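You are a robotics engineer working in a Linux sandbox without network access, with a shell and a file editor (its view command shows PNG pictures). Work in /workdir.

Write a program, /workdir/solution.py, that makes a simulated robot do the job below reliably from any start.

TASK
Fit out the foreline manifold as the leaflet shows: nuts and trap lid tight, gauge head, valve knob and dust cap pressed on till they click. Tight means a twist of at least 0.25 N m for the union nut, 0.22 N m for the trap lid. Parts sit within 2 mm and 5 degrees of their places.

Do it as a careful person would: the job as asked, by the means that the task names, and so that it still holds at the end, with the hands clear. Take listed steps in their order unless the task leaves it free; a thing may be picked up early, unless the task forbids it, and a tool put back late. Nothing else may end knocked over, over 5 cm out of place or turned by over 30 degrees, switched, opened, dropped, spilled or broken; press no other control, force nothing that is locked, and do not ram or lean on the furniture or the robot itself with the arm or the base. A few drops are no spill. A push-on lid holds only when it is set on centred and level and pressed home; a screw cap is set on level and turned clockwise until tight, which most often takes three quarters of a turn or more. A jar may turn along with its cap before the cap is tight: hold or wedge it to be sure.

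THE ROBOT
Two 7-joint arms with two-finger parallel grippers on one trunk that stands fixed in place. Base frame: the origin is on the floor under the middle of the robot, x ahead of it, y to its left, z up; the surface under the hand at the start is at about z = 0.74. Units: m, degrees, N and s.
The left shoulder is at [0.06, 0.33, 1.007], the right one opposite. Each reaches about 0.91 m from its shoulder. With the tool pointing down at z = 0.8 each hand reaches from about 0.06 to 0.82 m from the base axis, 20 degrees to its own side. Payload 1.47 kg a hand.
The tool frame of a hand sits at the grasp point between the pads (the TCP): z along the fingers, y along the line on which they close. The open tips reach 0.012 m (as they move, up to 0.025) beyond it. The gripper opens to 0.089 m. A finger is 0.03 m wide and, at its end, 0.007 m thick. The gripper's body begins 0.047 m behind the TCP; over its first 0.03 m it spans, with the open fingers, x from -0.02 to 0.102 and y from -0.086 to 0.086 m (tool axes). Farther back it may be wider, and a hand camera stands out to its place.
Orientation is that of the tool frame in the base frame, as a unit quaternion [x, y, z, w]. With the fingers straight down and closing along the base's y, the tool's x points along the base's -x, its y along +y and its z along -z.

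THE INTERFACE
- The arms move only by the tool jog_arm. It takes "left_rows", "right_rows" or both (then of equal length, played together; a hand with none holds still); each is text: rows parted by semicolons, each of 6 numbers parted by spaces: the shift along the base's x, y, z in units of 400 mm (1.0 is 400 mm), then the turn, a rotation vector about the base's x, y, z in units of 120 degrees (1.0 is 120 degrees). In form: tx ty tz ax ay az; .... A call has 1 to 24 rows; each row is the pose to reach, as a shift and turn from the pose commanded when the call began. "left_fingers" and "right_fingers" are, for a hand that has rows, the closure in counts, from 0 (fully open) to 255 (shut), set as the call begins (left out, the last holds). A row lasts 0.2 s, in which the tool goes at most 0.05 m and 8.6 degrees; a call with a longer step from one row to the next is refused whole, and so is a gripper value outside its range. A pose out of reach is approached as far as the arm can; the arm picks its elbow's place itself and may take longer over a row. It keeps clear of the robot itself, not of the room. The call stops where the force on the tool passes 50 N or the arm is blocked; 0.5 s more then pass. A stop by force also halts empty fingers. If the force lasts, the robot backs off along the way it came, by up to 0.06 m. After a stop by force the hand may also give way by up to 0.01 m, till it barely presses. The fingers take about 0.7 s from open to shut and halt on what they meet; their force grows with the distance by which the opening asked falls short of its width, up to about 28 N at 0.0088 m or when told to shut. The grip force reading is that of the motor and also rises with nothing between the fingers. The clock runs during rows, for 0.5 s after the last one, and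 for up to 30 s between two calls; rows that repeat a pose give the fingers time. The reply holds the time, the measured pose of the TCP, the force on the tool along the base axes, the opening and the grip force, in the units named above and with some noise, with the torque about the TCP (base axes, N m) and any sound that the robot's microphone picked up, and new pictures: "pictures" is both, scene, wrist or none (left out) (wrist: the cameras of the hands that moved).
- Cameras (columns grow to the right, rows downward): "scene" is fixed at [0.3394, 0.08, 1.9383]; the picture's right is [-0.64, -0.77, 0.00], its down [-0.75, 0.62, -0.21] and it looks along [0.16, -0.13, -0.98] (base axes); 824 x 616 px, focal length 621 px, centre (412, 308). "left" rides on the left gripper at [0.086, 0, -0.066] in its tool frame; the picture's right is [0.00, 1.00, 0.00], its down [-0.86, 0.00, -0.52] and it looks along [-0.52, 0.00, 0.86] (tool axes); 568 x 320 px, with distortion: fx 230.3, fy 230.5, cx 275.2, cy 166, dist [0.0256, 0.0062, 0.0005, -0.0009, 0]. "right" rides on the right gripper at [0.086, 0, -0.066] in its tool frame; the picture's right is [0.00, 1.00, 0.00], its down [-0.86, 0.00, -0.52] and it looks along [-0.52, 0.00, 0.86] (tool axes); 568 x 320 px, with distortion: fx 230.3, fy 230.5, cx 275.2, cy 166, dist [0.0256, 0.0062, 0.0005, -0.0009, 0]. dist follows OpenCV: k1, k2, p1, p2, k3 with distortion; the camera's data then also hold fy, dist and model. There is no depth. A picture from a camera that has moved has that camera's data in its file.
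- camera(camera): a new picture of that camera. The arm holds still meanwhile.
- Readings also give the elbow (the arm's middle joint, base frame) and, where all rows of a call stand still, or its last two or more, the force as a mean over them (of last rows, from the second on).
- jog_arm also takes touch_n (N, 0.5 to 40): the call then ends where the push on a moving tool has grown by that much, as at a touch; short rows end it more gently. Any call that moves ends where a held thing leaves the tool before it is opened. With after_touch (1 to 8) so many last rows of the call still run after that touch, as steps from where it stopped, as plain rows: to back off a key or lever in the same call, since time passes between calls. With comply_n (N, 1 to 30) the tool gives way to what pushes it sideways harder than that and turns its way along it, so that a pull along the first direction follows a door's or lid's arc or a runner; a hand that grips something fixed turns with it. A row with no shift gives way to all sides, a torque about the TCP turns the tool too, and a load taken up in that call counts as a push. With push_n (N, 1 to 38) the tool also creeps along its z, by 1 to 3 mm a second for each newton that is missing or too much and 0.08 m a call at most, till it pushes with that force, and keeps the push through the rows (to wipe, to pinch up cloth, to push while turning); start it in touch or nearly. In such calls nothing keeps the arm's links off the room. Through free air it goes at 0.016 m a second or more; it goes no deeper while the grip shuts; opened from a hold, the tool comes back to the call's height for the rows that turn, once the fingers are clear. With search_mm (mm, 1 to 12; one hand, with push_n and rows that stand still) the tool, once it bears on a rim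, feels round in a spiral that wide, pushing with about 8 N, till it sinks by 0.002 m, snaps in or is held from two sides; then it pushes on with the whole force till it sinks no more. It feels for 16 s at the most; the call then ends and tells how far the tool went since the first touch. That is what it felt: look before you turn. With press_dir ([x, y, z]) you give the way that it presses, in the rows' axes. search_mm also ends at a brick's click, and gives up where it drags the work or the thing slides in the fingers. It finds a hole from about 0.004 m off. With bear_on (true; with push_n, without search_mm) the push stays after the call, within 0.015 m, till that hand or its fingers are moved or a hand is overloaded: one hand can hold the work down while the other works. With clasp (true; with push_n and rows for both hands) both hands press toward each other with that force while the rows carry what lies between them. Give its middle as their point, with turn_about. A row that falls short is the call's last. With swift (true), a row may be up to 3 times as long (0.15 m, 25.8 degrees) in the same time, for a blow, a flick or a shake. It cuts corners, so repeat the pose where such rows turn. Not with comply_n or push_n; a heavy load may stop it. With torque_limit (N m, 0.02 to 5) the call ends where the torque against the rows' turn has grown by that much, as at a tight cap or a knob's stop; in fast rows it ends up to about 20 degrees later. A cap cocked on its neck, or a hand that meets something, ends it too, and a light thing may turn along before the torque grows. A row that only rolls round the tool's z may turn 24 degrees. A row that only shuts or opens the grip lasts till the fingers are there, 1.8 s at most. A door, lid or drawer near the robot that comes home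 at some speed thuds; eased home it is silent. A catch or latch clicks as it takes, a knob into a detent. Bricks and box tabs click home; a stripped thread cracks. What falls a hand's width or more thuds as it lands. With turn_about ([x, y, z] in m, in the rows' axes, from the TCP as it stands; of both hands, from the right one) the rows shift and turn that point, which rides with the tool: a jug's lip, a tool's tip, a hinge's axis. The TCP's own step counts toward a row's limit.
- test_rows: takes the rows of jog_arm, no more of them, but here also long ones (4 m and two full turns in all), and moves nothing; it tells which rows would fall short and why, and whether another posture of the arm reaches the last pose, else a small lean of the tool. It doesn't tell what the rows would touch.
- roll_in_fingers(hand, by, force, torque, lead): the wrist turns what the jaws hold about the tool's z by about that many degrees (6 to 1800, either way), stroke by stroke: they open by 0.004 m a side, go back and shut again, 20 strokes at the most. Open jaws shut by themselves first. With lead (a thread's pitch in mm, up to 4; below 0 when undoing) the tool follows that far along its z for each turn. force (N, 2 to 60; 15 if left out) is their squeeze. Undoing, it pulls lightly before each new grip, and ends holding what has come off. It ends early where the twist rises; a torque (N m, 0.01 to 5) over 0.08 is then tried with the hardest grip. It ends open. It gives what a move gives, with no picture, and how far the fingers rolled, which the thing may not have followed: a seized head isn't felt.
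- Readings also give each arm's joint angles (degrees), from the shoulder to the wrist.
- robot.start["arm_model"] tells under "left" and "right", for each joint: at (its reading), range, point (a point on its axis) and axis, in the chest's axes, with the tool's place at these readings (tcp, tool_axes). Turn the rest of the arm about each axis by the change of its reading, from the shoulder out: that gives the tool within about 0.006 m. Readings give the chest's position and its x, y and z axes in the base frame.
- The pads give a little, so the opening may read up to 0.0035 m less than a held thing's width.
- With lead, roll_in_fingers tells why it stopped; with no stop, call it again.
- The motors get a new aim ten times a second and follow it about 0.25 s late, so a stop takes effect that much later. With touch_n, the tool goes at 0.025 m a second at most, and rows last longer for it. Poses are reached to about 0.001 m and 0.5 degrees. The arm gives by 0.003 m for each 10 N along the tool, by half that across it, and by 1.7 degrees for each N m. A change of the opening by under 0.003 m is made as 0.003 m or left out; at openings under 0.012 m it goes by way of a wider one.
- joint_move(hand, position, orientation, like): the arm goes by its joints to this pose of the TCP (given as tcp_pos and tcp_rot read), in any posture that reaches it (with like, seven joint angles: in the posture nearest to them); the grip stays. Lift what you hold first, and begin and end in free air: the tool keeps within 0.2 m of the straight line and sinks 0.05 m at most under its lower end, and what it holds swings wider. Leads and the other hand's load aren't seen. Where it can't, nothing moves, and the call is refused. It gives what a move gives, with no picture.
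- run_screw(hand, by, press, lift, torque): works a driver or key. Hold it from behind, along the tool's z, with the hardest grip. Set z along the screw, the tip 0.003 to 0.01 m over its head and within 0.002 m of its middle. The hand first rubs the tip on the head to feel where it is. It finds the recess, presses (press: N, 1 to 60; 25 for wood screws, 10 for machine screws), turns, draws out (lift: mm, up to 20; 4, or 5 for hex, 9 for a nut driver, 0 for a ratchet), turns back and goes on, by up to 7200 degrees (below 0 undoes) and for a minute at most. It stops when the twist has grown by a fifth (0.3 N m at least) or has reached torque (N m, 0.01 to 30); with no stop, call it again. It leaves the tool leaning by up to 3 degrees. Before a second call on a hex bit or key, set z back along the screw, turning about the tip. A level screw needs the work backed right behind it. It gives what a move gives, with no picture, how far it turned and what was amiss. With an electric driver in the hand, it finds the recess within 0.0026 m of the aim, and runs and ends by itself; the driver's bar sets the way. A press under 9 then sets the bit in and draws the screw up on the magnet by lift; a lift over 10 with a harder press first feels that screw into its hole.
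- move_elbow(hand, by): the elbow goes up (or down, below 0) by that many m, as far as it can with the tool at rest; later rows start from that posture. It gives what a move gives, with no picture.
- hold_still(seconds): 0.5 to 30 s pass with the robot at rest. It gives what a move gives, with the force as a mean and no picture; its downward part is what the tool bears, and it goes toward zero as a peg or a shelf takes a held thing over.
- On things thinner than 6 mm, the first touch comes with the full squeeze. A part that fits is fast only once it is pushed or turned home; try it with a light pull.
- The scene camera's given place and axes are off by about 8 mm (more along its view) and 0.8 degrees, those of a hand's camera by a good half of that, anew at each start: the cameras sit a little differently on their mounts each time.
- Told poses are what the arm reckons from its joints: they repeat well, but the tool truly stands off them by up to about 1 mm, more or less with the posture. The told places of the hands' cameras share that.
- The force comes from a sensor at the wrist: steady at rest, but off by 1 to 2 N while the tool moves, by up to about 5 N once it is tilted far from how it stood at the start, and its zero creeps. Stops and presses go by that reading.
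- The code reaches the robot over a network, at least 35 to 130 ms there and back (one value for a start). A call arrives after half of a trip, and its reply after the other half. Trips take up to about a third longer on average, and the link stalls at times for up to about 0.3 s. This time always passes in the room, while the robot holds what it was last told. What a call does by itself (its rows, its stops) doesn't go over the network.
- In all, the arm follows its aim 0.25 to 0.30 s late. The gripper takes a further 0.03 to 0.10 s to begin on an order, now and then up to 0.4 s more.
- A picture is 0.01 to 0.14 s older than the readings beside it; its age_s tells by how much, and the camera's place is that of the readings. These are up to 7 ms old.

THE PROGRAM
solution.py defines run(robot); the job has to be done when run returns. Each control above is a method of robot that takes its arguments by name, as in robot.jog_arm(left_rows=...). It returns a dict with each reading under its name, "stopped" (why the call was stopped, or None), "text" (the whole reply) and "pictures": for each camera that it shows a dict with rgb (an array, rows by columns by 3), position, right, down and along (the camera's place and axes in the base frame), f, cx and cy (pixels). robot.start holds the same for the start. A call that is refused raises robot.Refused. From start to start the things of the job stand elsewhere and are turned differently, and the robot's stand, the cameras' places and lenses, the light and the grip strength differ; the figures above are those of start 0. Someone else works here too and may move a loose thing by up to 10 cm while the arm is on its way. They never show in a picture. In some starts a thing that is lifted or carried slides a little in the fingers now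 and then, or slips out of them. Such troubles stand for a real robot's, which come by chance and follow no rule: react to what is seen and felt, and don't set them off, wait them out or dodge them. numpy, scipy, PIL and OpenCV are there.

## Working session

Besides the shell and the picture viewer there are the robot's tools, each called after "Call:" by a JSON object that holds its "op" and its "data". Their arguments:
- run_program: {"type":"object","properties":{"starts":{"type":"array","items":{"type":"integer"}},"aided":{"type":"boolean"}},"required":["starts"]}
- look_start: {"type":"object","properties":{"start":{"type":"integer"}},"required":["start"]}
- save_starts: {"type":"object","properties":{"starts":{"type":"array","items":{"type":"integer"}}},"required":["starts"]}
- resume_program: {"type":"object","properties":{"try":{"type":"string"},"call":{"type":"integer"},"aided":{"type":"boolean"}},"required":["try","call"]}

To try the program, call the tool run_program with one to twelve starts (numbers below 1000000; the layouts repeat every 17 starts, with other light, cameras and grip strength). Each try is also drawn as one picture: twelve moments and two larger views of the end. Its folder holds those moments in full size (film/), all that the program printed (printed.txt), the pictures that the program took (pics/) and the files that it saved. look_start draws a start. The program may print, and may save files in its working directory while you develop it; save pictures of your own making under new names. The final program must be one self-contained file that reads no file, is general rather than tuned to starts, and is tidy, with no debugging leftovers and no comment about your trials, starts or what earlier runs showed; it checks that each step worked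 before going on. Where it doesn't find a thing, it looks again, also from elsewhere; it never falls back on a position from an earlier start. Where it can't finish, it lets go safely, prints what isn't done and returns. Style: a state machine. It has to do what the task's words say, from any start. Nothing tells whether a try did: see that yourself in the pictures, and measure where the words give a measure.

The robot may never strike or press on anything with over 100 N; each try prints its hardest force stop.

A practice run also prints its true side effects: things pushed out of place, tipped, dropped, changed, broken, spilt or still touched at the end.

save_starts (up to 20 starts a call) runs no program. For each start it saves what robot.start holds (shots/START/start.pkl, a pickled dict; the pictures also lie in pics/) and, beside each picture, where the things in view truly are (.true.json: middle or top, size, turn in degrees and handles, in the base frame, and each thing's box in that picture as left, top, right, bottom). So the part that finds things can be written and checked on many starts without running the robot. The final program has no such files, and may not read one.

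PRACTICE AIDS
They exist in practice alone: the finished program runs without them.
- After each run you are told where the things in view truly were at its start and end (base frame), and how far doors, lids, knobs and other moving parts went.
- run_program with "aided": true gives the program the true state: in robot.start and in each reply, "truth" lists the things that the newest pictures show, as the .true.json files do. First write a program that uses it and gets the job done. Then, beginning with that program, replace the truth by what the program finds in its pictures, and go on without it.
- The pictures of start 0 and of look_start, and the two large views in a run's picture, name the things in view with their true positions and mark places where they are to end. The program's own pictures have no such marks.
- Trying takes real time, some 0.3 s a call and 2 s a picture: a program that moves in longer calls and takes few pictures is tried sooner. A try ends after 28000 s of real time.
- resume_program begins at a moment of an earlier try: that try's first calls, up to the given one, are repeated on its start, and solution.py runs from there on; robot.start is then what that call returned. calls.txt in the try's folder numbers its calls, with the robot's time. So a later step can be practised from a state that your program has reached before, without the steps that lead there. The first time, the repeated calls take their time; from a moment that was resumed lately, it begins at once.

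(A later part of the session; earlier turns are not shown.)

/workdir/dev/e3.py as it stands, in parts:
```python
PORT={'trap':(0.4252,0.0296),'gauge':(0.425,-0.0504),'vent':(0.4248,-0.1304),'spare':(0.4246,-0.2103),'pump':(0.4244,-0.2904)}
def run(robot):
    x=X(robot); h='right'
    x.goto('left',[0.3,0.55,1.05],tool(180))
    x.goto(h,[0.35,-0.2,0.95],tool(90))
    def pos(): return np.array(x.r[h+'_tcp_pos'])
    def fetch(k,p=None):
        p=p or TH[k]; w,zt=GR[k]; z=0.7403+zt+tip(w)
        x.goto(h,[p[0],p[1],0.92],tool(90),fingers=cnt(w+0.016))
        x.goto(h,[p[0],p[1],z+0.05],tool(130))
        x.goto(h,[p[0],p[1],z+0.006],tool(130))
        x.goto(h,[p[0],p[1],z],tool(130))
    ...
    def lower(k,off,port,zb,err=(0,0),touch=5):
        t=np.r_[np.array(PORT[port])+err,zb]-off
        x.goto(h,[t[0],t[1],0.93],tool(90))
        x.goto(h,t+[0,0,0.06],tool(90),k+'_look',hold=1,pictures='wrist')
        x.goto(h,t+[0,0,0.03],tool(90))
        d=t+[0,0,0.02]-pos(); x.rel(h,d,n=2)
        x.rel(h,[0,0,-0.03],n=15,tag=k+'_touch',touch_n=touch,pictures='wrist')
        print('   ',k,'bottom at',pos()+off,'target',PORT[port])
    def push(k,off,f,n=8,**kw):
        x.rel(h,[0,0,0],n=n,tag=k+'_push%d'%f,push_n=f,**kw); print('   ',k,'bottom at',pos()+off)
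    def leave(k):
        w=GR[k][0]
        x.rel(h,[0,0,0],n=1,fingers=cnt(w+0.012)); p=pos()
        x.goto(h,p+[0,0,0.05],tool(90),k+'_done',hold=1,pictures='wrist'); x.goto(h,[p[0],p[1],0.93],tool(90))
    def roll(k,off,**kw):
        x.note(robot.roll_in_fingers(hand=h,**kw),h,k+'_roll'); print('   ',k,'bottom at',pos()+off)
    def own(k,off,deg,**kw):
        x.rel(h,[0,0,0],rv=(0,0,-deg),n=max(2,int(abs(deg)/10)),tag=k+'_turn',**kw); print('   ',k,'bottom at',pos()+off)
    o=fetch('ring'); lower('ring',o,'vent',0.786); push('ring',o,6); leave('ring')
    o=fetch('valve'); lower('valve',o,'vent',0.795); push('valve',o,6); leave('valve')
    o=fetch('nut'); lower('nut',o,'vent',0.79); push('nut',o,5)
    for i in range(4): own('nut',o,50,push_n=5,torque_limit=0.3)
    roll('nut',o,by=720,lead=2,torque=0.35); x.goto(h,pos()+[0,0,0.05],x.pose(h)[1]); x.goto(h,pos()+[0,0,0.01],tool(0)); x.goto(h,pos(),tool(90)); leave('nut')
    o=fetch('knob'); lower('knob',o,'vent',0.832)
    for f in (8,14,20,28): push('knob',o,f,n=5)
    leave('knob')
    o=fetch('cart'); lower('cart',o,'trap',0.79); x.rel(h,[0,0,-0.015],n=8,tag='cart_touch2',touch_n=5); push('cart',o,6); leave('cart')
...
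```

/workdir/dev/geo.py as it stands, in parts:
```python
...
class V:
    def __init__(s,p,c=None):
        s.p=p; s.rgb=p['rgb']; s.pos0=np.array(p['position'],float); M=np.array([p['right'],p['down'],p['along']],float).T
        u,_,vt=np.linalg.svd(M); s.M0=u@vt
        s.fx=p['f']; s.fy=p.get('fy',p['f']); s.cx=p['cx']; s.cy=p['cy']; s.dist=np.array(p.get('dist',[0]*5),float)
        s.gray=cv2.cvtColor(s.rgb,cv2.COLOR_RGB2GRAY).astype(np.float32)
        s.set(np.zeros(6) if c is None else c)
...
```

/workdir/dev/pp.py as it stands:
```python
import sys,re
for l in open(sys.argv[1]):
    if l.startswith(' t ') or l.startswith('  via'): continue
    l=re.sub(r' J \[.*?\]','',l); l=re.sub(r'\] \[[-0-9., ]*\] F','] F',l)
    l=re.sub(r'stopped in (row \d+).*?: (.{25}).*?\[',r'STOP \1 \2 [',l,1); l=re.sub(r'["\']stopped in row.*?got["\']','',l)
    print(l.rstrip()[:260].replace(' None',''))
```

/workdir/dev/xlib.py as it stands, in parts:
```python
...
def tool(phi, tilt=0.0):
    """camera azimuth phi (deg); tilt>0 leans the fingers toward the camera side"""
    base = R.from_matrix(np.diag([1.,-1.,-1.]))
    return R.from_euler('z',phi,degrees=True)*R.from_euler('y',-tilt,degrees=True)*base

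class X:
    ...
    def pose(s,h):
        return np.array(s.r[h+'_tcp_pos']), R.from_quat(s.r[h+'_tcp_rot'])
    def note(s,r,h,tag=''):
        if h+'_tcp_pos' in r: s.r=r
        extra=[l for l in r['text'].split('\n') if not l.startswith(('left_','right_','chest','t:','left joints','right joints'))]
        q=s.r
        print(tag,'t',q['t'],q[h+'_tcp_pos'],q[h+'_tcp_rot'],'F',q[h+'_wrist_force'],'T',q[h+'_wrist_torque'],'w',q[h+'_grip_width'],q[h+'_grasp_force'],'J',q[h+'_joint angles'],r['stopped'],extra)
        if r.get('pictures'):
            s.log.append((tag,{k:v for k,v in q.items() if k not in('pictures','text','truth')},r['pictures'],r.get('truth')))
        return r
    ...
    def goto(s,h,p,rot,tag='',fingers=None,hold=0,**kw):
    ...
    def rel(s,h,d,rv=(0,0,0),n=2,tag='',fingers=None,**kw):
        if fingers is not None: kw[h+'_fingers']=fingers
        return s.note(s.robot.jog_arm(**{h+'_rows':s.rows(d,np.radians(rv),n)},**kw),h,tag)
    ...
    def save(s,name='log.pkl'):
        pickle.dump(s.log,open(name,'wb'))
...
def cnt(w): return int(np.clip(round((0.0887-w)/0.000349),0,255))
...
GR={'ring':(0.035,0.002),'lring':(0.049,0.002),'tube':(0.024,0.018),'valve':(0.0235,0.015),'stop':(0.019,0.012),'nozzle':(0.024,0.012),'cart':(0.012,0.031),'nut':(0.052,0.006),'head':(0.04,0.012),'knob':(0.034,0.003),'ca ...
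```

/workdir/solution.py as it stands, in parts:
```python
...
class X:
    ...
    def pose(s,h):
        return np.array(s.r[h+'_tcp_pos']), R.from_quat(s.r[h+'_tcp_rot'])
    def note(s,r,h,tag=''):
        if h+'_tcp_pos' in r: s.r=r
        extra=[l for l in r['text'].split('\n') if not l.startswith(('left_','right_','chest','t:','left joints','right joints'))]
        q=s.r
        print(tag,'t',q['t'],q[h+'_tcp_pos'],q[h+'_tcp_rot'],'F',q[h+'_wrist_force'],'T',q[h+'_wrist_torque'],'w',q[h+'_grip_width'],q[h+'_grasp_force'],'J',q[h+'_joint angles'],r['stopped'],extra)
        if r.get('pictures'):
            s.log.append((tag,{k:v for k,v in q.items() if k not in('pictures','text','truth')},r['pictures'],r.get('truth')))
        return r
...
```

View /tmp/a.png

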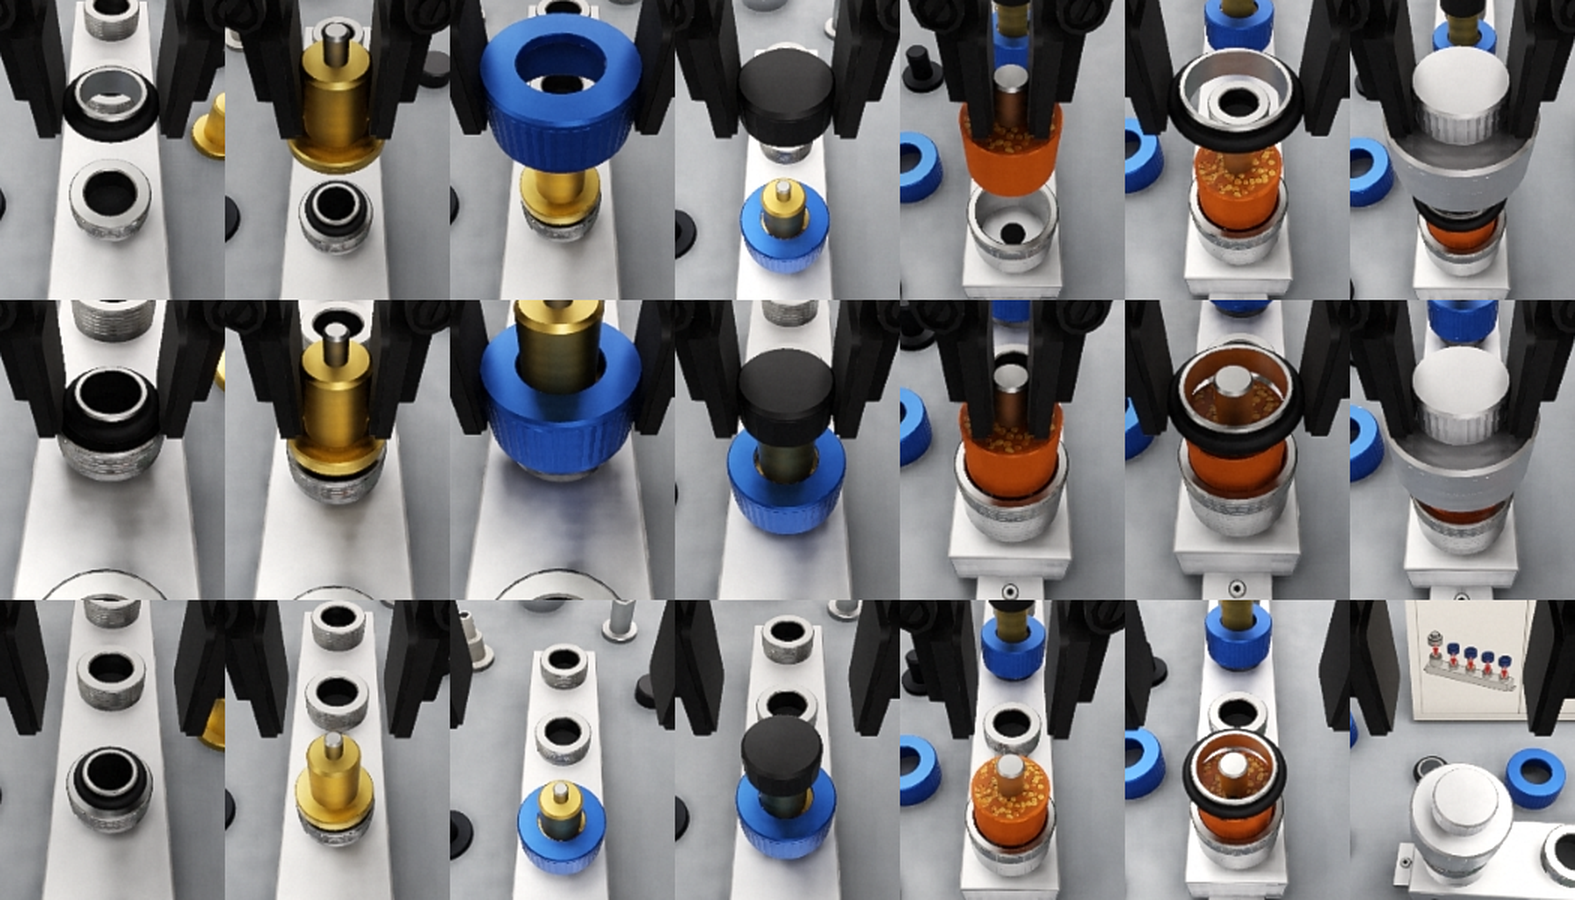

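```bash
cd /workdir
grep -n roll runs/006_start8/calls.txt; sed -i 's/\[\x27,l,1)/[\x27,l,count=1)/' dev/pp.py
python3 - <<'EOF'
s=open('/workdir/dev/e3.py').read()
a=s.index("    x.goto('left'"); b=s.index("    def pos()"); c=s.index("    o=fetch('ring')")
body='''    def spin(deg,**kw):
        return x.rel(h,[0,0,0],rv=(0,0,-deg),n=max(1,int(abs(deg)/20)+1),**kw)
    def j7(): return x.r[h+'_joint angles'][6]
    def to_j7(v): spin(v-j7())
    o=np.array([0,0,-0.0281])
    x.rel(h,[0,0,0],n=1,tag='start',fingers=cnt(0.064))
    to_j7(-140); x.goto(h,[0.4249,-0.1303,0.8105],x.pose(h)[1]); x.rel(h,[0,0,0],n=1,fingers=255,tag='regrip')
    tight=False
    for s in range(3):
        for i in range(4):
            r=x.rel(h,[0,0,-0.0022*70/360],rv=(0,0,-70),n=7,tag='turn j7=%.0f'%j7(),torque_limit=0.2)
            if r['stopped']: tight=True; break
        if tight: break
        x.rel(h,[0,0,0],n=1,fingers=cnt(0.064)); to_j7(-140); x.rel(h,[0,0,0],n=1,fingers=255,tag='regrip')
    for i in range(8):
        r=x.rel(h,[0,0,0],rv=(0,0,-3),n=2,tag='nudge j7=%.1f'%j7())
        if abs(r[h+'_wrist_torque'][2])>0.42: break
    x.note(robot.hold_still(seconds=1),h,'hold j7=%.1f'%j7())
    x.rel(h,[0,0,0],n=1,fingers=cnt(0.064),tag='open')
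    x.note(robot.roll_in_fingers(hand=h,by=90,lead=2.2,torque=0.35),h,'roll')
    x.rel(h,[0,0,0.07],n=3); to_j7(-60); leave('nut')
    o=fetch('knob'); lower('knob',o,'vent',0.832); push('knob',o,10,n=4); leave('knob')
    x.goto(h,[0.4249,-0.1303,0.848+0.0243+0.004],tool(90),fingers=cnt(0.004),hold=2)
    x.rel(h,[0,0,-0.008],n=6,tag='ptouch',touch_n=4)
    for f in (15,22,30,37): x.rel(h,[0,0,0],n=4,tag='press%d'%f,push_n=f)
    x.rel(h,[0,0,0.04],n=3,tag='knob_done',pictures='wrist'); x.goto(h,list(pos()[:2])+[0.93],tool(90))
    PORT['trap']=(0.4252,0.0292)
    o=fetch('cart'); lower('cart',o,'trap',0.793); x.rel(h,[0,0,-0.012],n=8,tag='cart_touch2',touch_n=3); print(pos()+o); GR['cart']=(0.006,0); leave('cart')
    o=fetch('lring'); lower('lring',o,'trap',0.806); leave('lring')
    o=fetch('lid'); lower('lid',o,'trap',0.803); push('lid',o,5)
    roll('lid',o,by=1700,lead=2.2,torque=0.32); x.goto(h,pos()+[0,0,0.05],x.pose(h)[1]); to_j7(-60); leave('lid')
    x.save()
'''
open('/workdir/dev/e4.py','w').write(s[:a]+s[b:c]+body)
EOF
cat dev/xlib.py dev/e4.py > solution.py
```

```text
58:58 141.9 s roll_in_fingers
138:138 316.7 s roll_in_fingers
```

Call:
{"op": "resume_program", "data": {"try": "006_start8", "call": 58}}

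```text
start 8: the program ran to its end; ended at 363 s after 99 calls; force stops 0; side effects: none; picture: runs/007_start8/film.png
truly, at the start (base frame, m): small centring ring middle [0.438, 0.141, 0.745], turned 44.0 degrees; gauge tube middle [0.363, -0.396, 0.766], turned -72.0 degrees; small centring ring middle [0.248, -0.272, 0.745], turned 56.0 degrees; valve housing middle [0.346, -0.205, 0.763], turned -107.0 degrees; small centring ring middle [0.516, 0.062, 0.745], turned 57.0 degrees; blanking stopper middle [0.513, -0.146, 0.756], turned -42.0 degrees; small centring ring middle [0.239, -0.447, 0.745], turned 164.0 degrees; hose nozzle middle [0.52, -0.349, 0.765], turned -119.0 degrees; drying cartridge middle [0.321, 0.121, 0.763], turned 31.0 degrees; large centring ring middle [0.245, 0.166, 0.745], turned 83.0 degrees; union nut middle [0.557, 0.169, 0.752], turned -108.0 degrees; union nut middle [0.286, 0.032, 0.752], turned -47.0 degrees; union nut middle [0.36, 0.274, 0.752], turned 123.0 degrees; union nut middle [0.508, -0.033, 0.752], turned -94.0 degrees; gauge head middle [0.303, -0.059, 0.758], turned -13.0 degrees; valve knob middle [0.338, -0.296, 0.748], turned 27.0 degrees
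truly, at the end (base frame, m): small centring ring middle [0.438, 0.141, 0.745], turned 44.0 degrees; gauge tube middle [0.363, -0.396, 0.766], turned -72.0 degrees; valve housing middle [0.426, -0.13, 0.818], turned -107.0 degrees; small centring ring middle [0.516, 0.062, 0.745], turned 57.0 degrees; blanking stopper middle [0.513, -0.146, 0.756], turned -42.0 degrees; small centring ring middle [0.239, -0.447, 0.745], turned 164.0 degrees; hose nozzle middle [0.52, -0.349, 0.765], turned -119.0 degrees; drying cartridge middle [0.425, 0.04, 0.823], turned 38.0 degrees; large centring ring middle [0.466, -0.054, 0.762], turned 34.0 degrees; union nut middle [0.557, 0.169, 0.752], turned -108.0 degrees; union nut middle [0.425, -0.13, 0.793], turned -47.0 degrees; union nut middle [0.36, 0.274, 0.752], turned 123.0 degrees; union nut middle [0.508, -0.033, 0.752], turned -94.0 degrees; gauge head middle [0.303, -0.059, 0.758], turned -13.0 degrees; valve knob middle [0.426, -0.13, 0.839], turned 25.0 degrees; dust cap middle [0.233, -0.16, 0.752], turned -13.0 degrees
7 J [112.0, 38.7, -82.6, 108.3, 41.1, 71.4, -74.1] None []
lid_look t 284.9 [0.4245, 0.0293, 0.9149] [0.707, 0.707, 0.001, 0.002] F [0.3, -0.3, -0.9] T [0.08, 0.03, 0.01] w 0.0341 28.0 J [112.2, 40.3, -81.9, 109.7, 42.8, 69.7, -74.9] None []
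 t 286.0 [0.4259, 0.0327, 0.8886] [0.705, 0.709, 0.009, -0.004] F [0.6, 5.3, 5.2] T [0.42, 0.04, 0.01] w 0.0341 27.9 J [110.5, 40.8, -78.3, 111.7, 45.4, 65.6, -76.5] None []
 t 287.0 [0.4246, 0.033, 0.8791] [0.703, 0.711, 0.012, -0.009] F [-3.7, 9.0, 15.1] T [0.71, 0.26, 0.04] w 0.0341 27.9 J [110.3, 41.4, -77.7, 112.8, 47.2, 64.5, -77.9] None []
lid_touch t 288.2 [0.4244, 0.0333, 0.8788] [0.703, 0.711, 0.014, -0.01] F [0.3, 0.8, 0.5] T [0.11, 0.08, 0.0] w 0.0341 27.6 J [110.3, 41.0, -77.4, 112.9, 47.0, 64.2, -77.9] stopped in row 3 (right hand): the force on the tool changed by as much as was asked; the commanded pose now lies on the row's line, as far along as the tool got ["stopped in row 3 (right hand): the force on the tool changed by as much as was asked; the commanded pose now lies on the row's line, as far along as the tool got"]
    lid bottom at [0.4244 0.0338 0.8274] target (0.4252, 0.0292)
lid_push5 t 290.4 [0.4247, 0.0336, 0.8784] [0.703, 0.711, 0.015, -0.012] F [0.0, 1.5, 3.3] T [0.15, 0.1, 0.01] w 0.0341 27.7 J [110.1, 40.8, -77.3, 113.0, 47.2, 63.9, -78.0] None []
    lid bottom at [0.4247 0.0341 0.827 ]
lid_roll t 355.9 [0.4251, 0.0387, 0.8822] [-0.256, 0.966, 0.02, 0.005] F [0.5, -0.1, 0.1] T [0.04, 0.06, -0.01] w 0.0508 0.1 J [98.5, 24.6, -59.2, 113.8, 28.2, 54.7, 175.4] None ['fingers rolled: 1140.0', 'strokes: 7']
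    lid bottom at [0.4251 0.0392 0.8308]
 t 357.0 [0.425, 0.0384, 0.9316] [-0.257, 0.966, 0.021, 0.006] F [0.4, -0.3, 0.3] T [0.05, 0.04, -0.01] w 0.0508 0.1 J [106.7, 24.4, -70.1, 110.1, 28.1, 62.5, 175.5] None []
 t 360.0 [0.4249, 0.0384, 0.9314] [0.732, 0.681, 0.004, 0.021] F [0.2, -0.4, 0.2] T [0.08, 0.02, 0.0] w 0.0508 0.0 J [74.7, 12.4, -30.6, 109.7, 4.5, 59.3, -43.4] None []
 t 361.1 [0.4249, 0.0382, 0.9314] [0.736, 0.677, 0.004, 0.021] F [0.3, -0.3, 0.0] T [0.07, 0.03, 0.0] w 0.0468 0.1 J [74.8, 12.4, -30.7, 109.7, 4.5, 59.3, -42.8] None []
lid_done t 362.3 [0.4249, 0.0386, 0.9821] [0.706, 0.708, 0.0, -0.002] F [0.4, -0.6, 0.5] T [0.1, 0.05, 0.0] w 0.0468 0.0 J [72.7, 10.0, -29.7, 103.7, 5.7, 67.7, -49.0] None []
 t 363.4 [0.4245, 0.0379, 0.9295] [0.706, 0.708, -0.001, 0.001] F [0.1, -0.1, 0.4] T [0.04, 0.0, 0.0] w 0.0468 0.0 J [76.0, 13.2, -33.1, 109.3, 8.1, 60.0, -50.6] None []
```

```bash
cd /workdir; python3 dev/pp.py runs/007_start8/printed.txt 2>/dev/null | grep -v -E "_look|_done|lring|lid" | sed 's/target.*//' | head -48; grep -A8 "cart_grip" runs/007_start8/printed.txt | cut -c1-130; cat > dev/lm.py <<'EOF'
import pickle, sys, numpy as np
from PIL import Image
def mont(ims,cols,out,s=1):
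    h,w=ims[0].shape[:2]
    W=np.zeros((h*((len(ims)+cols-1)//cols),w*cols,3),np.uint8)
    for i,c in enumerate(ims): W[(i//cols)*h:(i//cols+1)*h,(i%cols)*w:(i%cols+1)*w]=c
    im=Image.fromarray(W); im.resize((int(im.width*s),int(im.height*s)),Image.LANCZOS).save(out)
if __name__=='__main__':
    L=pickle.load(open(sys.argv[1],'rb')); L=[l for l in L if any(k in l[0] for k in sys.argv[2].split(','))]; print([l[0] for l in L])
    mont([l[2]['right']['rgb'][90:290,200:350][::-1,::-1] for l in L],7,'/tmp/a.png',1.5)
EOF
python3 dev/lm.py runs/007_start8/log.pkl cart,knob_done,nut_done
```

```text
start t 142.9 [0.4249, -0.1307, 0.8097] F [0.0, -0.1, 0.1] T [0.03, -0.01, 0.01] w 0.0648 0.0 []
regrip t 149.0 [0.4251, -0.1302, 0.8108] F [-0.2, 0.2, 0.6] T [-0.07, 0.09, 0.02] w 0.0508 27.7 []
turn j7=-134 t 151.0 [0.4254, -0.1299, 0.8104] F [1.2, 0.3, 0.0] T [-0.07, 0.42, -0.03] w 0.0508 27.7 []
turn j7=-66 t 153.1 [0.4256, -0.13, 0.8101] F [-0.2, 0.0, 0.3] T [0.11, 0.07, -0.01] w 0.0508 27.2 []
turn j7=3 t 154.3 [0.4259, -0.1301, 0.8101] F [0.2, 0.6, 0.5] T [-0.23, 0.0, -0.84] w 0.0508 27.7 STOP row 4 the torque grew by the am ['stopped in row 4 (right hand): the torque grew by the amount asked; the commanded pose is now the measured one']
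nudge j7=22.6 t 155.4 [0.4258, -0.1301, 0.8101] F [0.6, -0.5, 0.3] T [0.03, 0.06, 0.23] w 0.0508 27.8 []
nudge j7=23.6 t 156.4 [0.4258, -0.1301, 0.8102] F [1.0, -0.8, 0.3] T [-0.02, 0.06, 0.53] w 0.0505 26.5 []
hold j7=26.2 t 158.1 [0.4257, -0.1301, 0.8102] F [0.2, -0.2, 0.3] T [0.24, 0.12, 0.45] w 0.0505 26.1 []
open t 159.1 [0.4257, -0.1301, 0.8102] F [0.6, -0.2, 0.1] T [0.05, 0.08, 0.0] w 0.0648 0.1 []
roll t 171.1 [0.4264, -0.1302, 0.8102] F [0.4, 0.2, 0.1] T [-0.01, 0.06, 0.0] w 0.0747 0.0 the twist at the wrist rose to the torque asked for ['fingers rolled: 0.0', 'strokes: 2', 'stopped: the twist at the wrist rose to the torque asked for']
knob_grip t 188.3 [0.3376, -0.2957, 0.7675] F [0.6, 0.2, 0.3] T [-0.03, 0.09, 0.0] w 0.0341 27.8 []
knob_touch t 199.6 [0.4254, -0.1293, 0.8599] F [1.7, 0.8, 0.6] T [0.04, 0.1, 0.0] w 0.0341 27.5 STOP row 12 the force on the tool cha []
    knob bottom at [ 0.4254 -0.1296  0.8327] 
knob_push10 t 201.0 [0.4259, -0.1287, 0.86] F [-0.5, -1.5, 10.7] T [-0.06, 0.16, 0.01] w 0.0341 28.2 []
    knob bottom at [ 0.4259 -0.129   0.8328]
ptouch t 208.0 [0.4248, -0.1299, 0.8733] F [1.0, -0.2, 0.9] T [0.02, 0.13, 0.01] w 0.0028 0.1 STOP row 6 the force on the tool cha []
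press15 t 209.4 [0.4259, -0.1286, 0.8726] F [-3.3, -1.0, 13.9] T [-0.08, 0.21, 0.0] w 0.0 22.2 []
press22 t 210.9 [0.4259, -0.1286, 0.8725] F [-6.7, -3.2, 22.2] T [-0.15, 0.31, 0.0] w 0.0 22.4 []
press30 t 212.3 [0.4256, -0.1286, 0.8714] F [-10.2, -5.6, 30.0] T [-0.24, 0.43, 0.0] w 0.0 22.2 ['heard: snap']
press37 t 213.8 [0.4256, -0.1285, 0.8714] F [-13.5, -8.5, 37.2] T [-0.3, 0.52, 0.01] w 0.0 22.2 []
cart_grip t 227.1 [0.3217, 0.1209, 0.7965] F [0.6, -0.2, 0.3] T [0.05, 0.1, -0.01] w 0.0127 27.7 []
cart_touch t 235.1 [0.4264, 0.0292, 0.8641] F [0.6, 0.2, 0.6] T [-0.01, 0.1, 0.0] w 0.0127 27.5 STOP row 6 the force on the tool cha []
    cart bottom at [0.4264 0.0293 0.8079] 
cart_touch2 t 236.3 [0.4262, 0.0289, 0.8641] F [0.7, 0.0, 0.4] T [0.03, 0.11, 0.0] w 0.0127 28.2 STOP row 3 the force on the tool cha []
[0.4262 0.029  0.8079]
cart_grip t 227.1 [0.3217, 0.1209, 0.7965] [0.708, 0.706, 0.001, 0.001] F [0.6, -0.2, 0.3] T [0.05, 0.1, -0.01] w 0.0127 27.7 J [7
 t 228.5 [0.3204, 0.1205, 0.929] [0.708, 0.706, 0.0, 0.001] F [0.9, -0.1, -0.9] T [0.03, 0.15, 0.0] w 0.0127 27.5 J [73.3, 11.9, -
 t 230.0 [0.4253, 0.0294, 0.9309] [0.708, 0.707, 0.0, -0.004] F [0.7, 0.4, -0.3] T [-0.03, 0.11, -0.01] w 0.0127 27.3 J [62.3, 10.
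cart_look t 231.2 [0.4252, 0.0293, 0.9088] [0.708, 0.707, 0.003, 0.001] F [1.0, 0.0, -0.2] T [0.02, 0.16, 0.0] w 0.0127 28.2 J [62
 t 232.3 [0.425, 0.0294, 0.8788] [0.705, 0.71, -0.002, 0.002] F [1.1, 0.3, -0.3] T [-0.03, 0.16, -0.01] w 0.0127 27.9 J [65.4, 14.
 t 233.3 [0.4259, 0.029, 0.8697] [0.705, 0.709, -0.002, 0.002] F [0.7, 0.1, 0.2] T [0.02, 0.09, 0.0] w 0.0127 28.0 J [65.0, 15.7, 
cart_touch t 235.1 [0.4264, 0.0292, 0.8641] [0.705, 0.709, -0.002, 0.002] F [0.6, 0.2, 0.6] T [-0.01, 0.1, 0.0] w 0.0127 27.5 J [6
    cart bottom at [0.4264 0.0293 0.8079] target (0.4252, 0.0292)
cart_touch2 t 236.3 [0.4262, 0.0289, 0.8641] [0.705, 0.71, -0.003, 0.003] F [0.7, 0.0, 0.4] T [0.03, 0.11, 0.0] w 0.0127 28.2 J [6
['nut_done', 'knob_done', 'knob_done', 'cart_grip', 'cart_look', 'cart_touch', 'cart_done']
```

View /tmp/a.png

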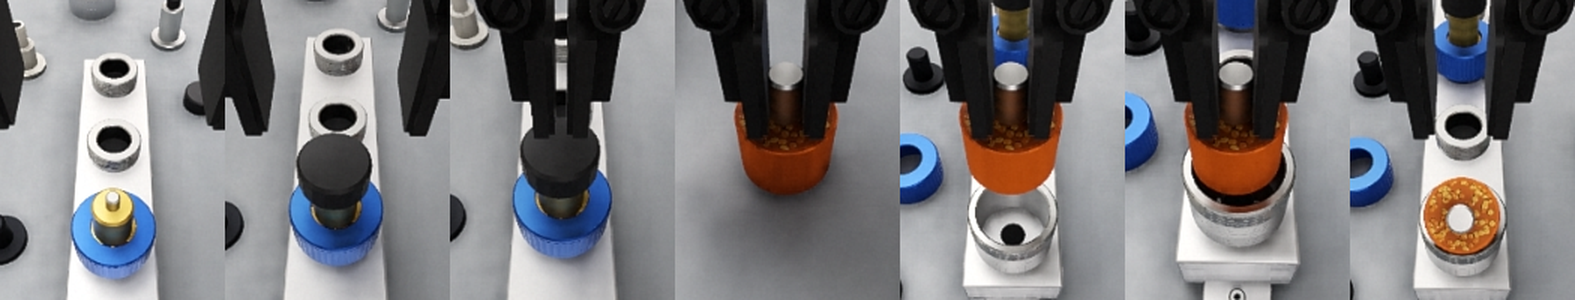

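```bash
cd /workdir
mkdir -p dev/src; cat > dev/src/a_head.py <<'EOF'
"""Fits out the foreline manifold in the order of its leaflet.

Every part is a solid of revolution. One model of each serves to find it in a
picture, to measure it on the bench, in the fingers or on its port, and to keep
the hand clear of it. A state machine takes the parts one at a time.
Lengths are in metres and angles in degrees unless a comment says otherwise.
"""
import itertools
from dataclasses import dataclass, field

import cv2
import numpy as np
from scipy import ndimage
from scipy.optimize import least_squares
from scipy.spatial.transform import Rotation

MM = 0.001
UP = np.array([0.0, 0.0, 1.0])
BENCH = 0.74


def unit(v):
    v = np.asarray(v, float)
    return v / np.maximum(np.linalg.norm(v, axis=-1, keepdims=True), 1e-12)


def heading(angle):
    return np.array([np.cos(np.radians(angle)), np.sin(np.radians(angle))])


def bearing(v):
    return float(np.degrees(np.arctan2(v[1], v[0])))


def wrap(angle):
    return (angle + 180.0) % 360.0 - 180.0


def apart(a, b):
    """Level distance between two points."""
    return float(np.hypot(a[0] - b[0], a[1] - b[1]))


EOF
cat > dev/src/b_shapes.py <<'EOF'
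# ---------------------------------------------------------------- shapes

class Shape:
    """A solid of revolution, given by its outline of (radius, height, finish) in mm.

    The outline runs outward along the bottom, up the side and inward over the
    top. Each finish is that of the face which begins at its corner.
    """
    CELL = 0.25 * MM

    def __init__(self, outline):
        self.corners = np.array([c[:2] for c in outline], float) * MM
        self.finishes = [c[2] for c in outline]
        self.runs = np.roll(self.corners, -1, 0) - self.corners
        self.normals = unit(self.runs[:, ::-1] * [1, -1])
        self.radius, self.height = self.corners.max(0)
        self.real = self.corners[:, 0] + np.roll(self.corners[:, 0], -1) > 0
        cells = np.round(self.corners / self.CELL).astype(np.int32)
        self.solid = np.zeros(cells.max(0)[::-1] + 3, np.uint8)
        cv2.fillPoly(self.solid, [cells + [0, 1]], 1)
        self.solid = cv2.erode(self.solid, np.ones((3, 3), np.uint8))

    def hides(self, points, eye):
        """Which points (in the shape's frame) it hides from the eye."""
        rays = unit(eye - points)
        nearest = ((UP * self.height / 2 - points) * rays).sum(1)
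        span = np.hypot(self.radius, self.height / 2)
        steps = np.maximum(nearest[:, None] + np.arange(-span, span, 0.7 * MM), 0.6 * MM)
        way = points[:, None] + rays[:, None] * steps[..., None]
        col = np.round(np.hypot(way[..., 0], way[..., 1]) / self.CELL).astype(int)
        row = np.round(way[..., 2] / self.CELL).astype(int) + 1
        rows, cols = self.solid.shape
        return self.solid[row.clip(0, rows - 1), col.clip(0, cols - 1)].any(1)

    @staticmethod
    def _swept(section, turn):
        return np.stack([section[..., 0] * np.cos(turn), section[..., 0] * np.sin(turn),
                         section[..., 1] + 0 * turn], -1)

    def faces(self, eye, step):
        """Points on the faces that the eye sees, with their finishes and apparent areas."""
        points, areas, finishes = [], [], []
        for i in np.flatnonzero(self.real):
            length = np.linalg.norm(self.runs[i])
            bands = max(1, round(length / step))
            for band in range(bands):
                at = self.corners[i] + self.runs[i] * (band + 0.5) / bands
                count = max(3, round(2 * np.pi * at[0] / step))
                turn = (np.arange(count) + 0.5 * band) * 2 * np.pi / count
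                ring = self._swept(at, turn)
                facing = (self._swept(self.normals[i], turn) * unit(eye - ring)).sum(1)
                points.append(ring)
                areas.append(facing * length / bands * 2 * np.pi * at[0] / count)
                finishes += [(self.finishes[i], self.normals[i, 1] > 0.5)] * count
        points, areas = np.concatenate(points), np.concatenate(areas)
        keep = np.flatnonzero(areas > 0)
        keep = keep[~self.hides(points[keep], eye)]
        return points[keep], [finishes[i] for i in keep], areas[keep]

    def edges(self, eye, step):
        """Points and directions of the creases and outlines that the eye sees."""
        points, tangents = [], []
        for i, corner in enumerate(self.corners):
            if corner[0] > 0:
                count = max(10, round(2 * np.pi * corner[0] / step))
                turn = np.arange(count) * 2 * np.pi / count
                ring = self._swept(corner, turn)
                before, after = ((self._swept(self.normals[k], turn) * (eye - ring)).sum(1) > 0
                                 for k in (i - 1, i))
                sharp = (self.normals[i - 1] @ self.normals[i] < 0.3
                         or self.finishes[i - 1] != self.finishes[i])
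                keep = (before != after) | (before & after & sharp)
                points.append(ring[keep])
                tangents.append(np.stack([-np.sin(turn), np.cos(turn), 0 * turn], 1)[keep])
            if self.runs[i, 1] > 3 * MM and corner[0] < np.hypot(eye[0], eye[1]):
                count = max(1, round(self.runs[i, 1] / step))
                wall = corner + np.outer((np.arange(count) + 0.5) / count, self.runs[i])
                graze = np.arccos(corner[0] / np.hypot(eye[0], eye[1]))
                for side in (-graze, graze):
                    points.append(self._swept(wall, np.arctan2(eye[1], eye[0]) + side))
                    tangents.append(np.tile(UP, (count, 1)))
        points, tangents = np.concatenate(points), np.concatenate(tangents)
        keep = ~self.hides(points, eye)
        return points[keep], tangents[keep]


def centring_ring(bore, spigot, outside):
    turns = np.radians(np.linspace(-120, 120, 9))
    rubber = [(outside - 2.6 + 2.6 * np.cos(t), 5.5 + 2.6 * np.sin(t), "black") for t in turns]
    return Shape([(bore, 0, "steel"), (spigot, 0, "steel")] + rubber[:-1]
                 + [rubber[-1][:2] + ("steel",), (spigot, 11, "steel"), (bore, 11, "steel")])


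def fitting(finish, *upper):
    return Shape([(0, 3, finish), (13.5, 3, finish), (13.5, 0, finish), (20, 0, finish),
                  (20, 5, finish)] + list(upper))


SHAPES = {
    "drying cartridge": Shape([(0, 0, "orange"), (19.5, 0, "orange"), (19.5, 26, "beads"),
                               (6.2, 26, "beads"), (6.2, 47, "steel"), (0, 47, "steel")]),
    "small ring": centring_ring(10.5, 13, 17.4),
    "large ring": centring_ring(17.5, 20, 24.4),
    "gauge tube": fitting("steel", (12, 5, "steel"), (12, 40, "steel"), (8, 40, "black"),
                          (8, 52, "black"), (0, 52, "black")),
    "valve housing": fitting("brass", (12, 5, "brass"), (12, 36, "brass"), (4, 36, "steel"),
                             (4, 46, "steel"), (0, 46, "steel")),
    "blanking stopper": fitting("black", (9.5, 5, "black"), (9.5, 32, "black"), (0, 32, "black")),
    "hose nozzle": fitting("white", (12, 5, "white"), (12, 29, "white"), (7.2, 29, "white"),
                           (7.2, 51, "white"), (4.5, 51, "black"), (0, 51, "black")),
    "union nut": Shape([(22.5, 0, "blue"), (26, 0, "blue"), (26, 24, "blue"), (14, 24, "navy"),
                        (14, 19, "navy"), (22.5, 19, "navy")]),
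    "trap lid": Shape([(0, 21, "steel"), (25.5, 21, "steel"), (25.5, 0, "steel"), (29.5, 0, "steel"),
                       (29.5, 24, "steel"), (17, 24, "steel"), (17, 40, "steel"), (0, 40, "steel")]),
    "gauge head": Shape([(0, 12, "black"), (8.5, 12, "black"), (8.5, 0, "green"), (20, 0, "green"),
                         (20, 36, "green"), (14.5, 36, "black"), (3, 36, "white"), (0, 36, "white")]),
    "valve knob": Shape([(0, 10, "black"), (4.5, 10, "black"), (4.5, 0, "slate"), (17, 0, "slate"),
                         (17, 16, "slate"), (0, 16, "slate")]),
    "dust cap": Shape([(0, 20, "red"), (7.7, 20, "red"), (7.7, 0, "red"), (10.3, 0, "red"),
                       (10.3, 23, "red"), (0, 23, "red")]),
    "port": Shape([(0, 0, "steel"), (21.5, 0, "steel"), (21.5, 16, "steel"), (13.5, 16, "black"),
                   (13.5, 1, "black"), (0, 1, "black")]),
    "trap": Shape([(0, 0, "steel"), (24.5, 0, "steel"), (24.5, 36, "steel"), (20.5, 36, "steel"),
                   (20.5, 1, "steel"), (7, 1, "black"), (0, 1, "black")]),
}


@dataclass(eq=False)
class Body:
    """A shape at a place: the middle of its bottom, and the way that its top points."""
    kind: str
    base: np.ndarray
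    axis: np.ndarray = field(default_factory=UP.copy)

    @property
    def shape(self):
        return SHAPES[self.kind]

    @property
    def frame(self):
        across = unit(np.cross([0.36, 0.48, 0.8], self.axis))
        return np.column_stack([across, np.cross(self.axis, across), self.axis])

    @property
    def middle(self):
        return self.base + self.axis * self.shape.height / 2

    @property
    def lean(self):
        return float(np.degrees(np.arccos(np.clip(self.axis[2], -1, 1))))

    def local(self, points):
        return (points - self.base) @ self.frame

    def moved(self, shift, turn=(0, 0, 0)):
        """A copy, shifted and turned (in radians) about its middle."""
        axis = Rotation.from_rotvec(turn).apply(self.axis)
        return Body(self.kind, self.middle + shift - axis * self.shape.height / 2, axis)

    def hides(self, points, eye):
        return self.shape.hides(self.local(points), self.local(eye))

    def faces(self, eye, step):
        points, finishes, areas = self.shape.faces(self.local(eye), step)
        return points @ self.frame.T + self.base, finishes, areas

    def edges(self, eye, step):
        points, tangents = self.shape.edges(self.local(eye), step)
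        return points @ self.frame.T + self.base, tangents @ self.frame.T


def tip_reach(opening):
    """How far the finger tips reach beyond the TCP: the fingers swing on 55 mm links."""
    return float(np.sqrt(0.055 ** 2 - (opening / 2 - 0.009) ** 2) - 0.030)


@dataclass
class Fingers:
    """The two fingers, as boxes in the tool's frame."""
    position: np.ndarray
    axes: np.ndarray
    opening: float

    def boxes(self):
        pad, tip = self.opening / 2, tip_reach(self.opening)
        for low, high in (((-0.017, pad - 0.001, tip - 0.014), (0.017, pad + 0.009, tip + 0.001)),
                          ((-0.017, pad - 0.001, tip - 0.045), (0.017, pad + 0.016, tip - 0.010)),
                          ((-0.020, pad - 0.002, tip - 0.070), (0.020, pad + 0.036, tip - 0.038))):
            for side in (1, -1):
                yield np.sort(np.array([low, high]) * [1, side, 1], 0)

    def hides(self, points, eye):
        start = (eye - self.position) @ self.axes
        rays = (points - eye) @ self.axes
        rays[np.abs(rays) < 1e-9] = 1e-9
        hidden = np.zeros(len(points), bool)
        for low, high in self.boxes():
            one, other = (low - start) / rays, (high - start) / rays
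            enter, leave = np.minimum(one, other).max(1), np.maximum(one, other).min(1)
            hidden |= (enter < leave) & (enter < 1) & (leave > 0)
        return hidden


EOF
cat > dev/src/c_view.py <<'EOF'
# ---------------------------------------------------------------- pictures

class View:
    """One picture with its camera. The correction is a shift and a turn in the camera's axes."""

    def __init__(self, picture, correction=None, fingers=None):
        self.rgb = np.asarray(picture["rgb"], np.float32)
        self.size = np.array(self.rgb.shape[1::-1])
        self.told_eye = np.array(picture["position"], float)
        axes = np.column_stack([picture["right"], picture["down"], picture["along"]])
        self.told_axes = Rotation.from_matrix(axes).as_matrix()
        self.focal = np.array([picture["f"], picture.get("fy", picture["f"])], float)
        self.centre = np.array([picture["cx"], picture["cy"]], float) - 0.5
        self.dist = np.array(picture.get("dist", np.zeros(5)), float)
        self.fingers = fingers
        self.odds = None
        self.correct(np.zeros(6) if correction is None else correction)

    def correct(self, correction):
        self.eye = self.told_eye + self.told_axes @ correction[:3]
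        self.axes = self.told_axes @ Rotation.from_rotvec(correction[3:]).as_matrix()

    def project(self, points):
        seen = (np.asarray(points) - self.eye) @ self.axes
        depth = np.maximum(seen[..., 2], 1e-3)
        x, y = seen[..., 0] / depth, seen[..., 1] / depth
        k1, k2, p1, p2, k3 = self.dist
        r2 = np.minimum(x * x + y * y, 9.0)
        gain = 1 + r2 * (k1 + r2 * (k2 + r2 * k3))
        bent = [x * gain + 2 * p1 * x * y + p2 * (r2 + 2 * x * x),
                y * gain + p1 * (r2 + 2 * y * y) + 2 * p2 * x * y]
        return np.stack(bent, -1) * self.focal + self.centre

    def inside(self, pixels, margin=2):
        return ((pixels >= margin) & (pixels <= self.size - 1 - margin)).all(-1)

    def pixel_size(self, point):
        return float(np.linalg.norm(point - self.eye) / self.focal[0])

    def sees(self, points, others=()):
        seen = self.inside(self.project(points))
        for other in [self.fingers, *others]:
            if other is not None and len(points):
                seen &= ~other.hides(points, self.eye)
        return seen

    def sample(self, pixels, image=None):
        pixels = np.clip(pixels, -9, 9999).astype(np.float32)
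        return cv2.remap(self.rgb if image is None else image, pixels[..., 0], pixels[..., 1],
                         cv2.INTER_LINEAR, borderMode=cv2.BORDER_REPLICATE)


class Outline:
    """The edges of a body in a view, with the picture's contrast across each of them."""
    STEP = 0.25

    def __init__(self, view, body, others, reach):
        points, tangents = body.edges(view.eye, max(1.5 * view.pixel_size(body.middle), 0.9 * MM))
        keep = view.sees(points, others) & (points[:, 2] > BENCH - MM)
        self.view, self.points = view, points[keep]
        self.share = keep.mean()
        if keep.sum() < 12:
            self.share = 0.0
            return
        self.pixels = view.project(self.points)
        along = unit(view.project(self.points + tangents[keep] * 0.1 * MM) - self.pixels)
        self.normals = along[:, ::-1] * [1, -1]
        count = int((reach + 1.5) / self.STEP)
        self.offsets = np.arange(-count, count + 1) * self.STEP
        across = self.pixels[:, None] + self.normals[:, None] * self.offsets[:, None]
        colours = sum(view.sample(across + along[:, None] * k) for k in (-0.8, 0, 0.8)) / 3
        slope = ndimage.gaussian_filter1d(colours, 0.6 / self.STEP, axis=1, order=1) / self.STEP
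        level = ndimage.gaussian_filter1d(colours.mean(2), 1.5 / self.STEP, axis=1) + 60
        contrast = np.linalg.norm(slope, axis=2) / level
        self.strength = contrast / (contrast + 0.12)
        self.contrast = contrast

    def motion(self, shifts):
        """How far each edge point moves across its edge, in pixels, for shifts of the points."""
        return ((self.view.project(self.points + shifts) - self.pixels) * self.normals).sum(-1)

    def support(self, offsets):
        index = np.round((offsets - self.offsets[0]) / self.STEP).astype(int)
        return self.strength[np.arange(len(self.points)), index.clip(0, len(self.offsets) - 1)]

    def peaks(self, window):
        """For each point: the offset of the picture's edge next to it, and that edge's strength."""
        c = self.contrast
        crest = np.zeros(c.shape, bool)
        crest[:, 1:-1] = (c[:, 1:-1] >= c[:, :-2]) & (c[:, 1:-1] > c[:, 2:])
        worth = crest * self.strength * np.exp(-0.5 * (self.offsets / window) ** 2)
        rows, best = np.arange(len(c)), worth.argmax(1).clip(1, c.shape[1] - 2)
        low, top, high = (c[rows, best + k] for k in (-1, 0, 1))
        fine = 0.5 * (low - high) / np.minimum(low - 2 * top + high, -1e-9)
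        return (self.offsets[best] + fine.clip(-1, 1) * self.STEP,
                self.strength[rows, best] * crest[rows, best])


LEVEL = np.array([[1.0, 0, 0, 0, 0, 0], [0, 1.0, 0, 0, 0, 0]])


def fit_edges(view, body, freedoms, search=0.0, others=()):
    """Moves a body until its edges lie on the picture's; returns it with the quality of the fit.

    Each row of freedoms is a shift and a turn by which the body may well be off.
    The first two are also searched through, as far as `search`.
    """
    pixel = view.pixel_size(body.middle)
    if search:
        outline = Outline(view, body, others, 1.5 * search / pixel)
        if outline.share < 0.15:
            return body, 0.0
        ways = unit(freedoms[:2, :3])
        rates = np.array([outline.motion(way * 0.1 * MM) / (0.1 * MM) for way in ways])
        line = np.arange(-search, search + 1e-9, max(0.5 * pixel, search / 25))
        grid = np.array([p for p in itertools.product(line, line) if np.hypot(*p) <= search])
        body = body.moved(grid[outline.support(grid @ rates).mean(1).argmax()] @ ways)
    start, amounts = body, np.zeros(len(freedoms))
    for window in (1.5, 1.2, 0.9, 0.9):
        outline = Outline(view, body, others, 3.0)
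        if outline.share < 0.15:
            return body, 0.0
        offsets, strengths = outline.peaks(window)
        arms = outline.points - body.middle
        rates = np.column_stack([outline.motion(0.01 * (f[:3] + np.cross(f[3:], arms))) / 0.01
                                 for f in freedoms])
        step = np.zeros(len(freedoms))
        for _ in range(4):
            misses = (offsets - rates @ step) / (0.6 * window)
            weights = strengths ** 2 / (1 + misses ** 2) ** 2
            step = np.linalg.solve(rates.T @ (rates * weights[:, None]) + np.eye(len(step)),
                                   rates.T @ (weights * offsets) - amounts)
        amounts += step
        change = amounts @ freedoms
        body = start.moved(change[:3], change[3:])
    return body, float(np.mean(strengths * (np.abs(offsets - rates @ step) < 0.9)))


EOF
cat > dev/lib.py <<'EOF'
import glob,os,pickle,json,sys,time
_d=os.path.dirname(os.path.abspath(__file__))
for _f in sorted(glob.glob(_d+'/src/*.py')): exec(compile(open(_f).read(),_f,'exec'))
from PIL import Image, ImageDraw
np.set_printoptions(precision=4,suppress=True,linewidth=200)
def overlay(view,bodies,centre=None,half=45,scale=4,others=(),text=''):
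    c=view.project(bodies[0].middle if centre is None else centre); x0,y0=int(c[0]-half),int(c[1]-half)
    im=Image.fromarray(view.rgb.astype(np.uint8)).crop((x0,y0,x0+2*half,y0+2*half)).resize((int(2*half*scale),)*2,Image.BICUBIC); D=ImageDraw.Draw(im)
    for b in bodies:
        p,_=b.edges(view.eye,2.5*view.pixel_size(b.middle)); p=p[view.sees(p,[o for o in list(others)+list(bodies) if o is not b])]
        for u,v in (view.project(p)-[x0,y0]+0.5)*scale: D.rectangle([u-0.5,v-0.5,u+0.5,v+0.5],fill=(255,0,255))
    D.text((2,2),text,fill=(255,255,0)); return im
def sheet(ims,cols,out='/tmp/a.png',size=None):
    if size: ims=[i.resize((size,size)) for i in ims]
    w,h=ims[0].size; W=Image.new('RGB',(w*cols,h*((len(ims)+cols-1)//cols)))
    for i,im in enumerate(ims): W.paste(im,(i%cols*w,i//cols*h))
    W.save(out)
def logview(l,h='right',c=None):
    q=l[1]; return View(l[2][h],c,Fingers(np.array(q[h+'_tcp_pos']),Rotation.from_quat(q[h+'_tcp_rot']).as_matrix(),q[h+'_grip_width']))
EOF
cat > dev/t1.py <<'EOF'
from lib import *
L=pickle.load(open('../runs/004_start8/log.pkl','rb')); c=np.load('c8.npy')
views=[logview(l,c=c) for l in L]
ports=[Body('port',np.array([0.425-0.0002*i,-0.0504-0.08*i,0.774])) for i in range(4)]
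for it in range(3):
    obs=[]
    for v in views[:12]:
        for k,p in enumerate(ports):
            if v.sees(p.base[None]+UP*0.016)[0] and v.inside(v.project(p.middle),30):
                b,q=fit_edges(v,p,LEVEL*0.003,0.003)
                if q>0.2: obs.append((v,k,v.project(b.base+UP*0.016),q))
    def res(x):
        for v in views: v.correct(x[:6])
        return np.concatenate([v.project(np.r_[x[6:8]-0.08*k*heading(x[8]),x[9]])-uv for v,k,uv,q in obs])
    x=least_squares(res,np.r_[c,0.425,-0.05,90,0.79],x_scale='jac',loss='soft_l1',f_scale=0.4).x; r=res(x); c=x[:6]
    ports=[Body('port',np.r_[x[6:8]-0.08*k*heading(x[8]),x[9]-0.016]) for k in range(4)]
    print(len(obs),r.std(),c[:3]*1e3,np.degrees(c[3:]),x[6:],np.mean([o[3] for o in obs]))
np.save('c8b.npy',c)
for v in views[:12]:
    p=Body('trap',np.array([0.4252,0.033,0.774]))
    if v.inside(v.project(p.middle),30):
        b,q=fit_edges(v,p,LEVEL*0.003,0.006); print('trap',b.base,round(q,2))
EOF
cd dev; time python3 t1.py
```

```text
39 0.46212931883468866 [-1.1349 -0.4225 -4.22  ] [ 0.0801  0.235  -0.2996] [ 0.4251 -0.0505 89.8045  0.7897] 0.496123738013781
39 0.4727220165123375 [-1.1056 -0.4297 -4.2371] [ 0.0867  0.2459 -0.3821] [ 0.425  -0.0504 89.871   0.7895] 0.5076145422764313
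39 0.4140261565628926 [-0.9731 -0.3312 -4.2316] [ 0.1015  0.2008 -0.3606] [ 0.4251 -0.0504 89.8287  0.7896] 0.5093100223785791
trap [0.4247 0.0302 0.774 ] 0.42
trap [0.4256 0.0304 0.774 ] 0.46
trap [0.4255 0.0305 0.774 ] 0.5
trap [0.4254 0.0313 0.774 ] 0.63
trap [0.4253 0.029  0.774 ] 0.45
trap [0.426  0.0308 0.774 ] 0.54
trap [0.4244 0.0321 0.774 ] 0.65
real	0m3.505s
user	0m3.156s
sys	0m0.395s
```

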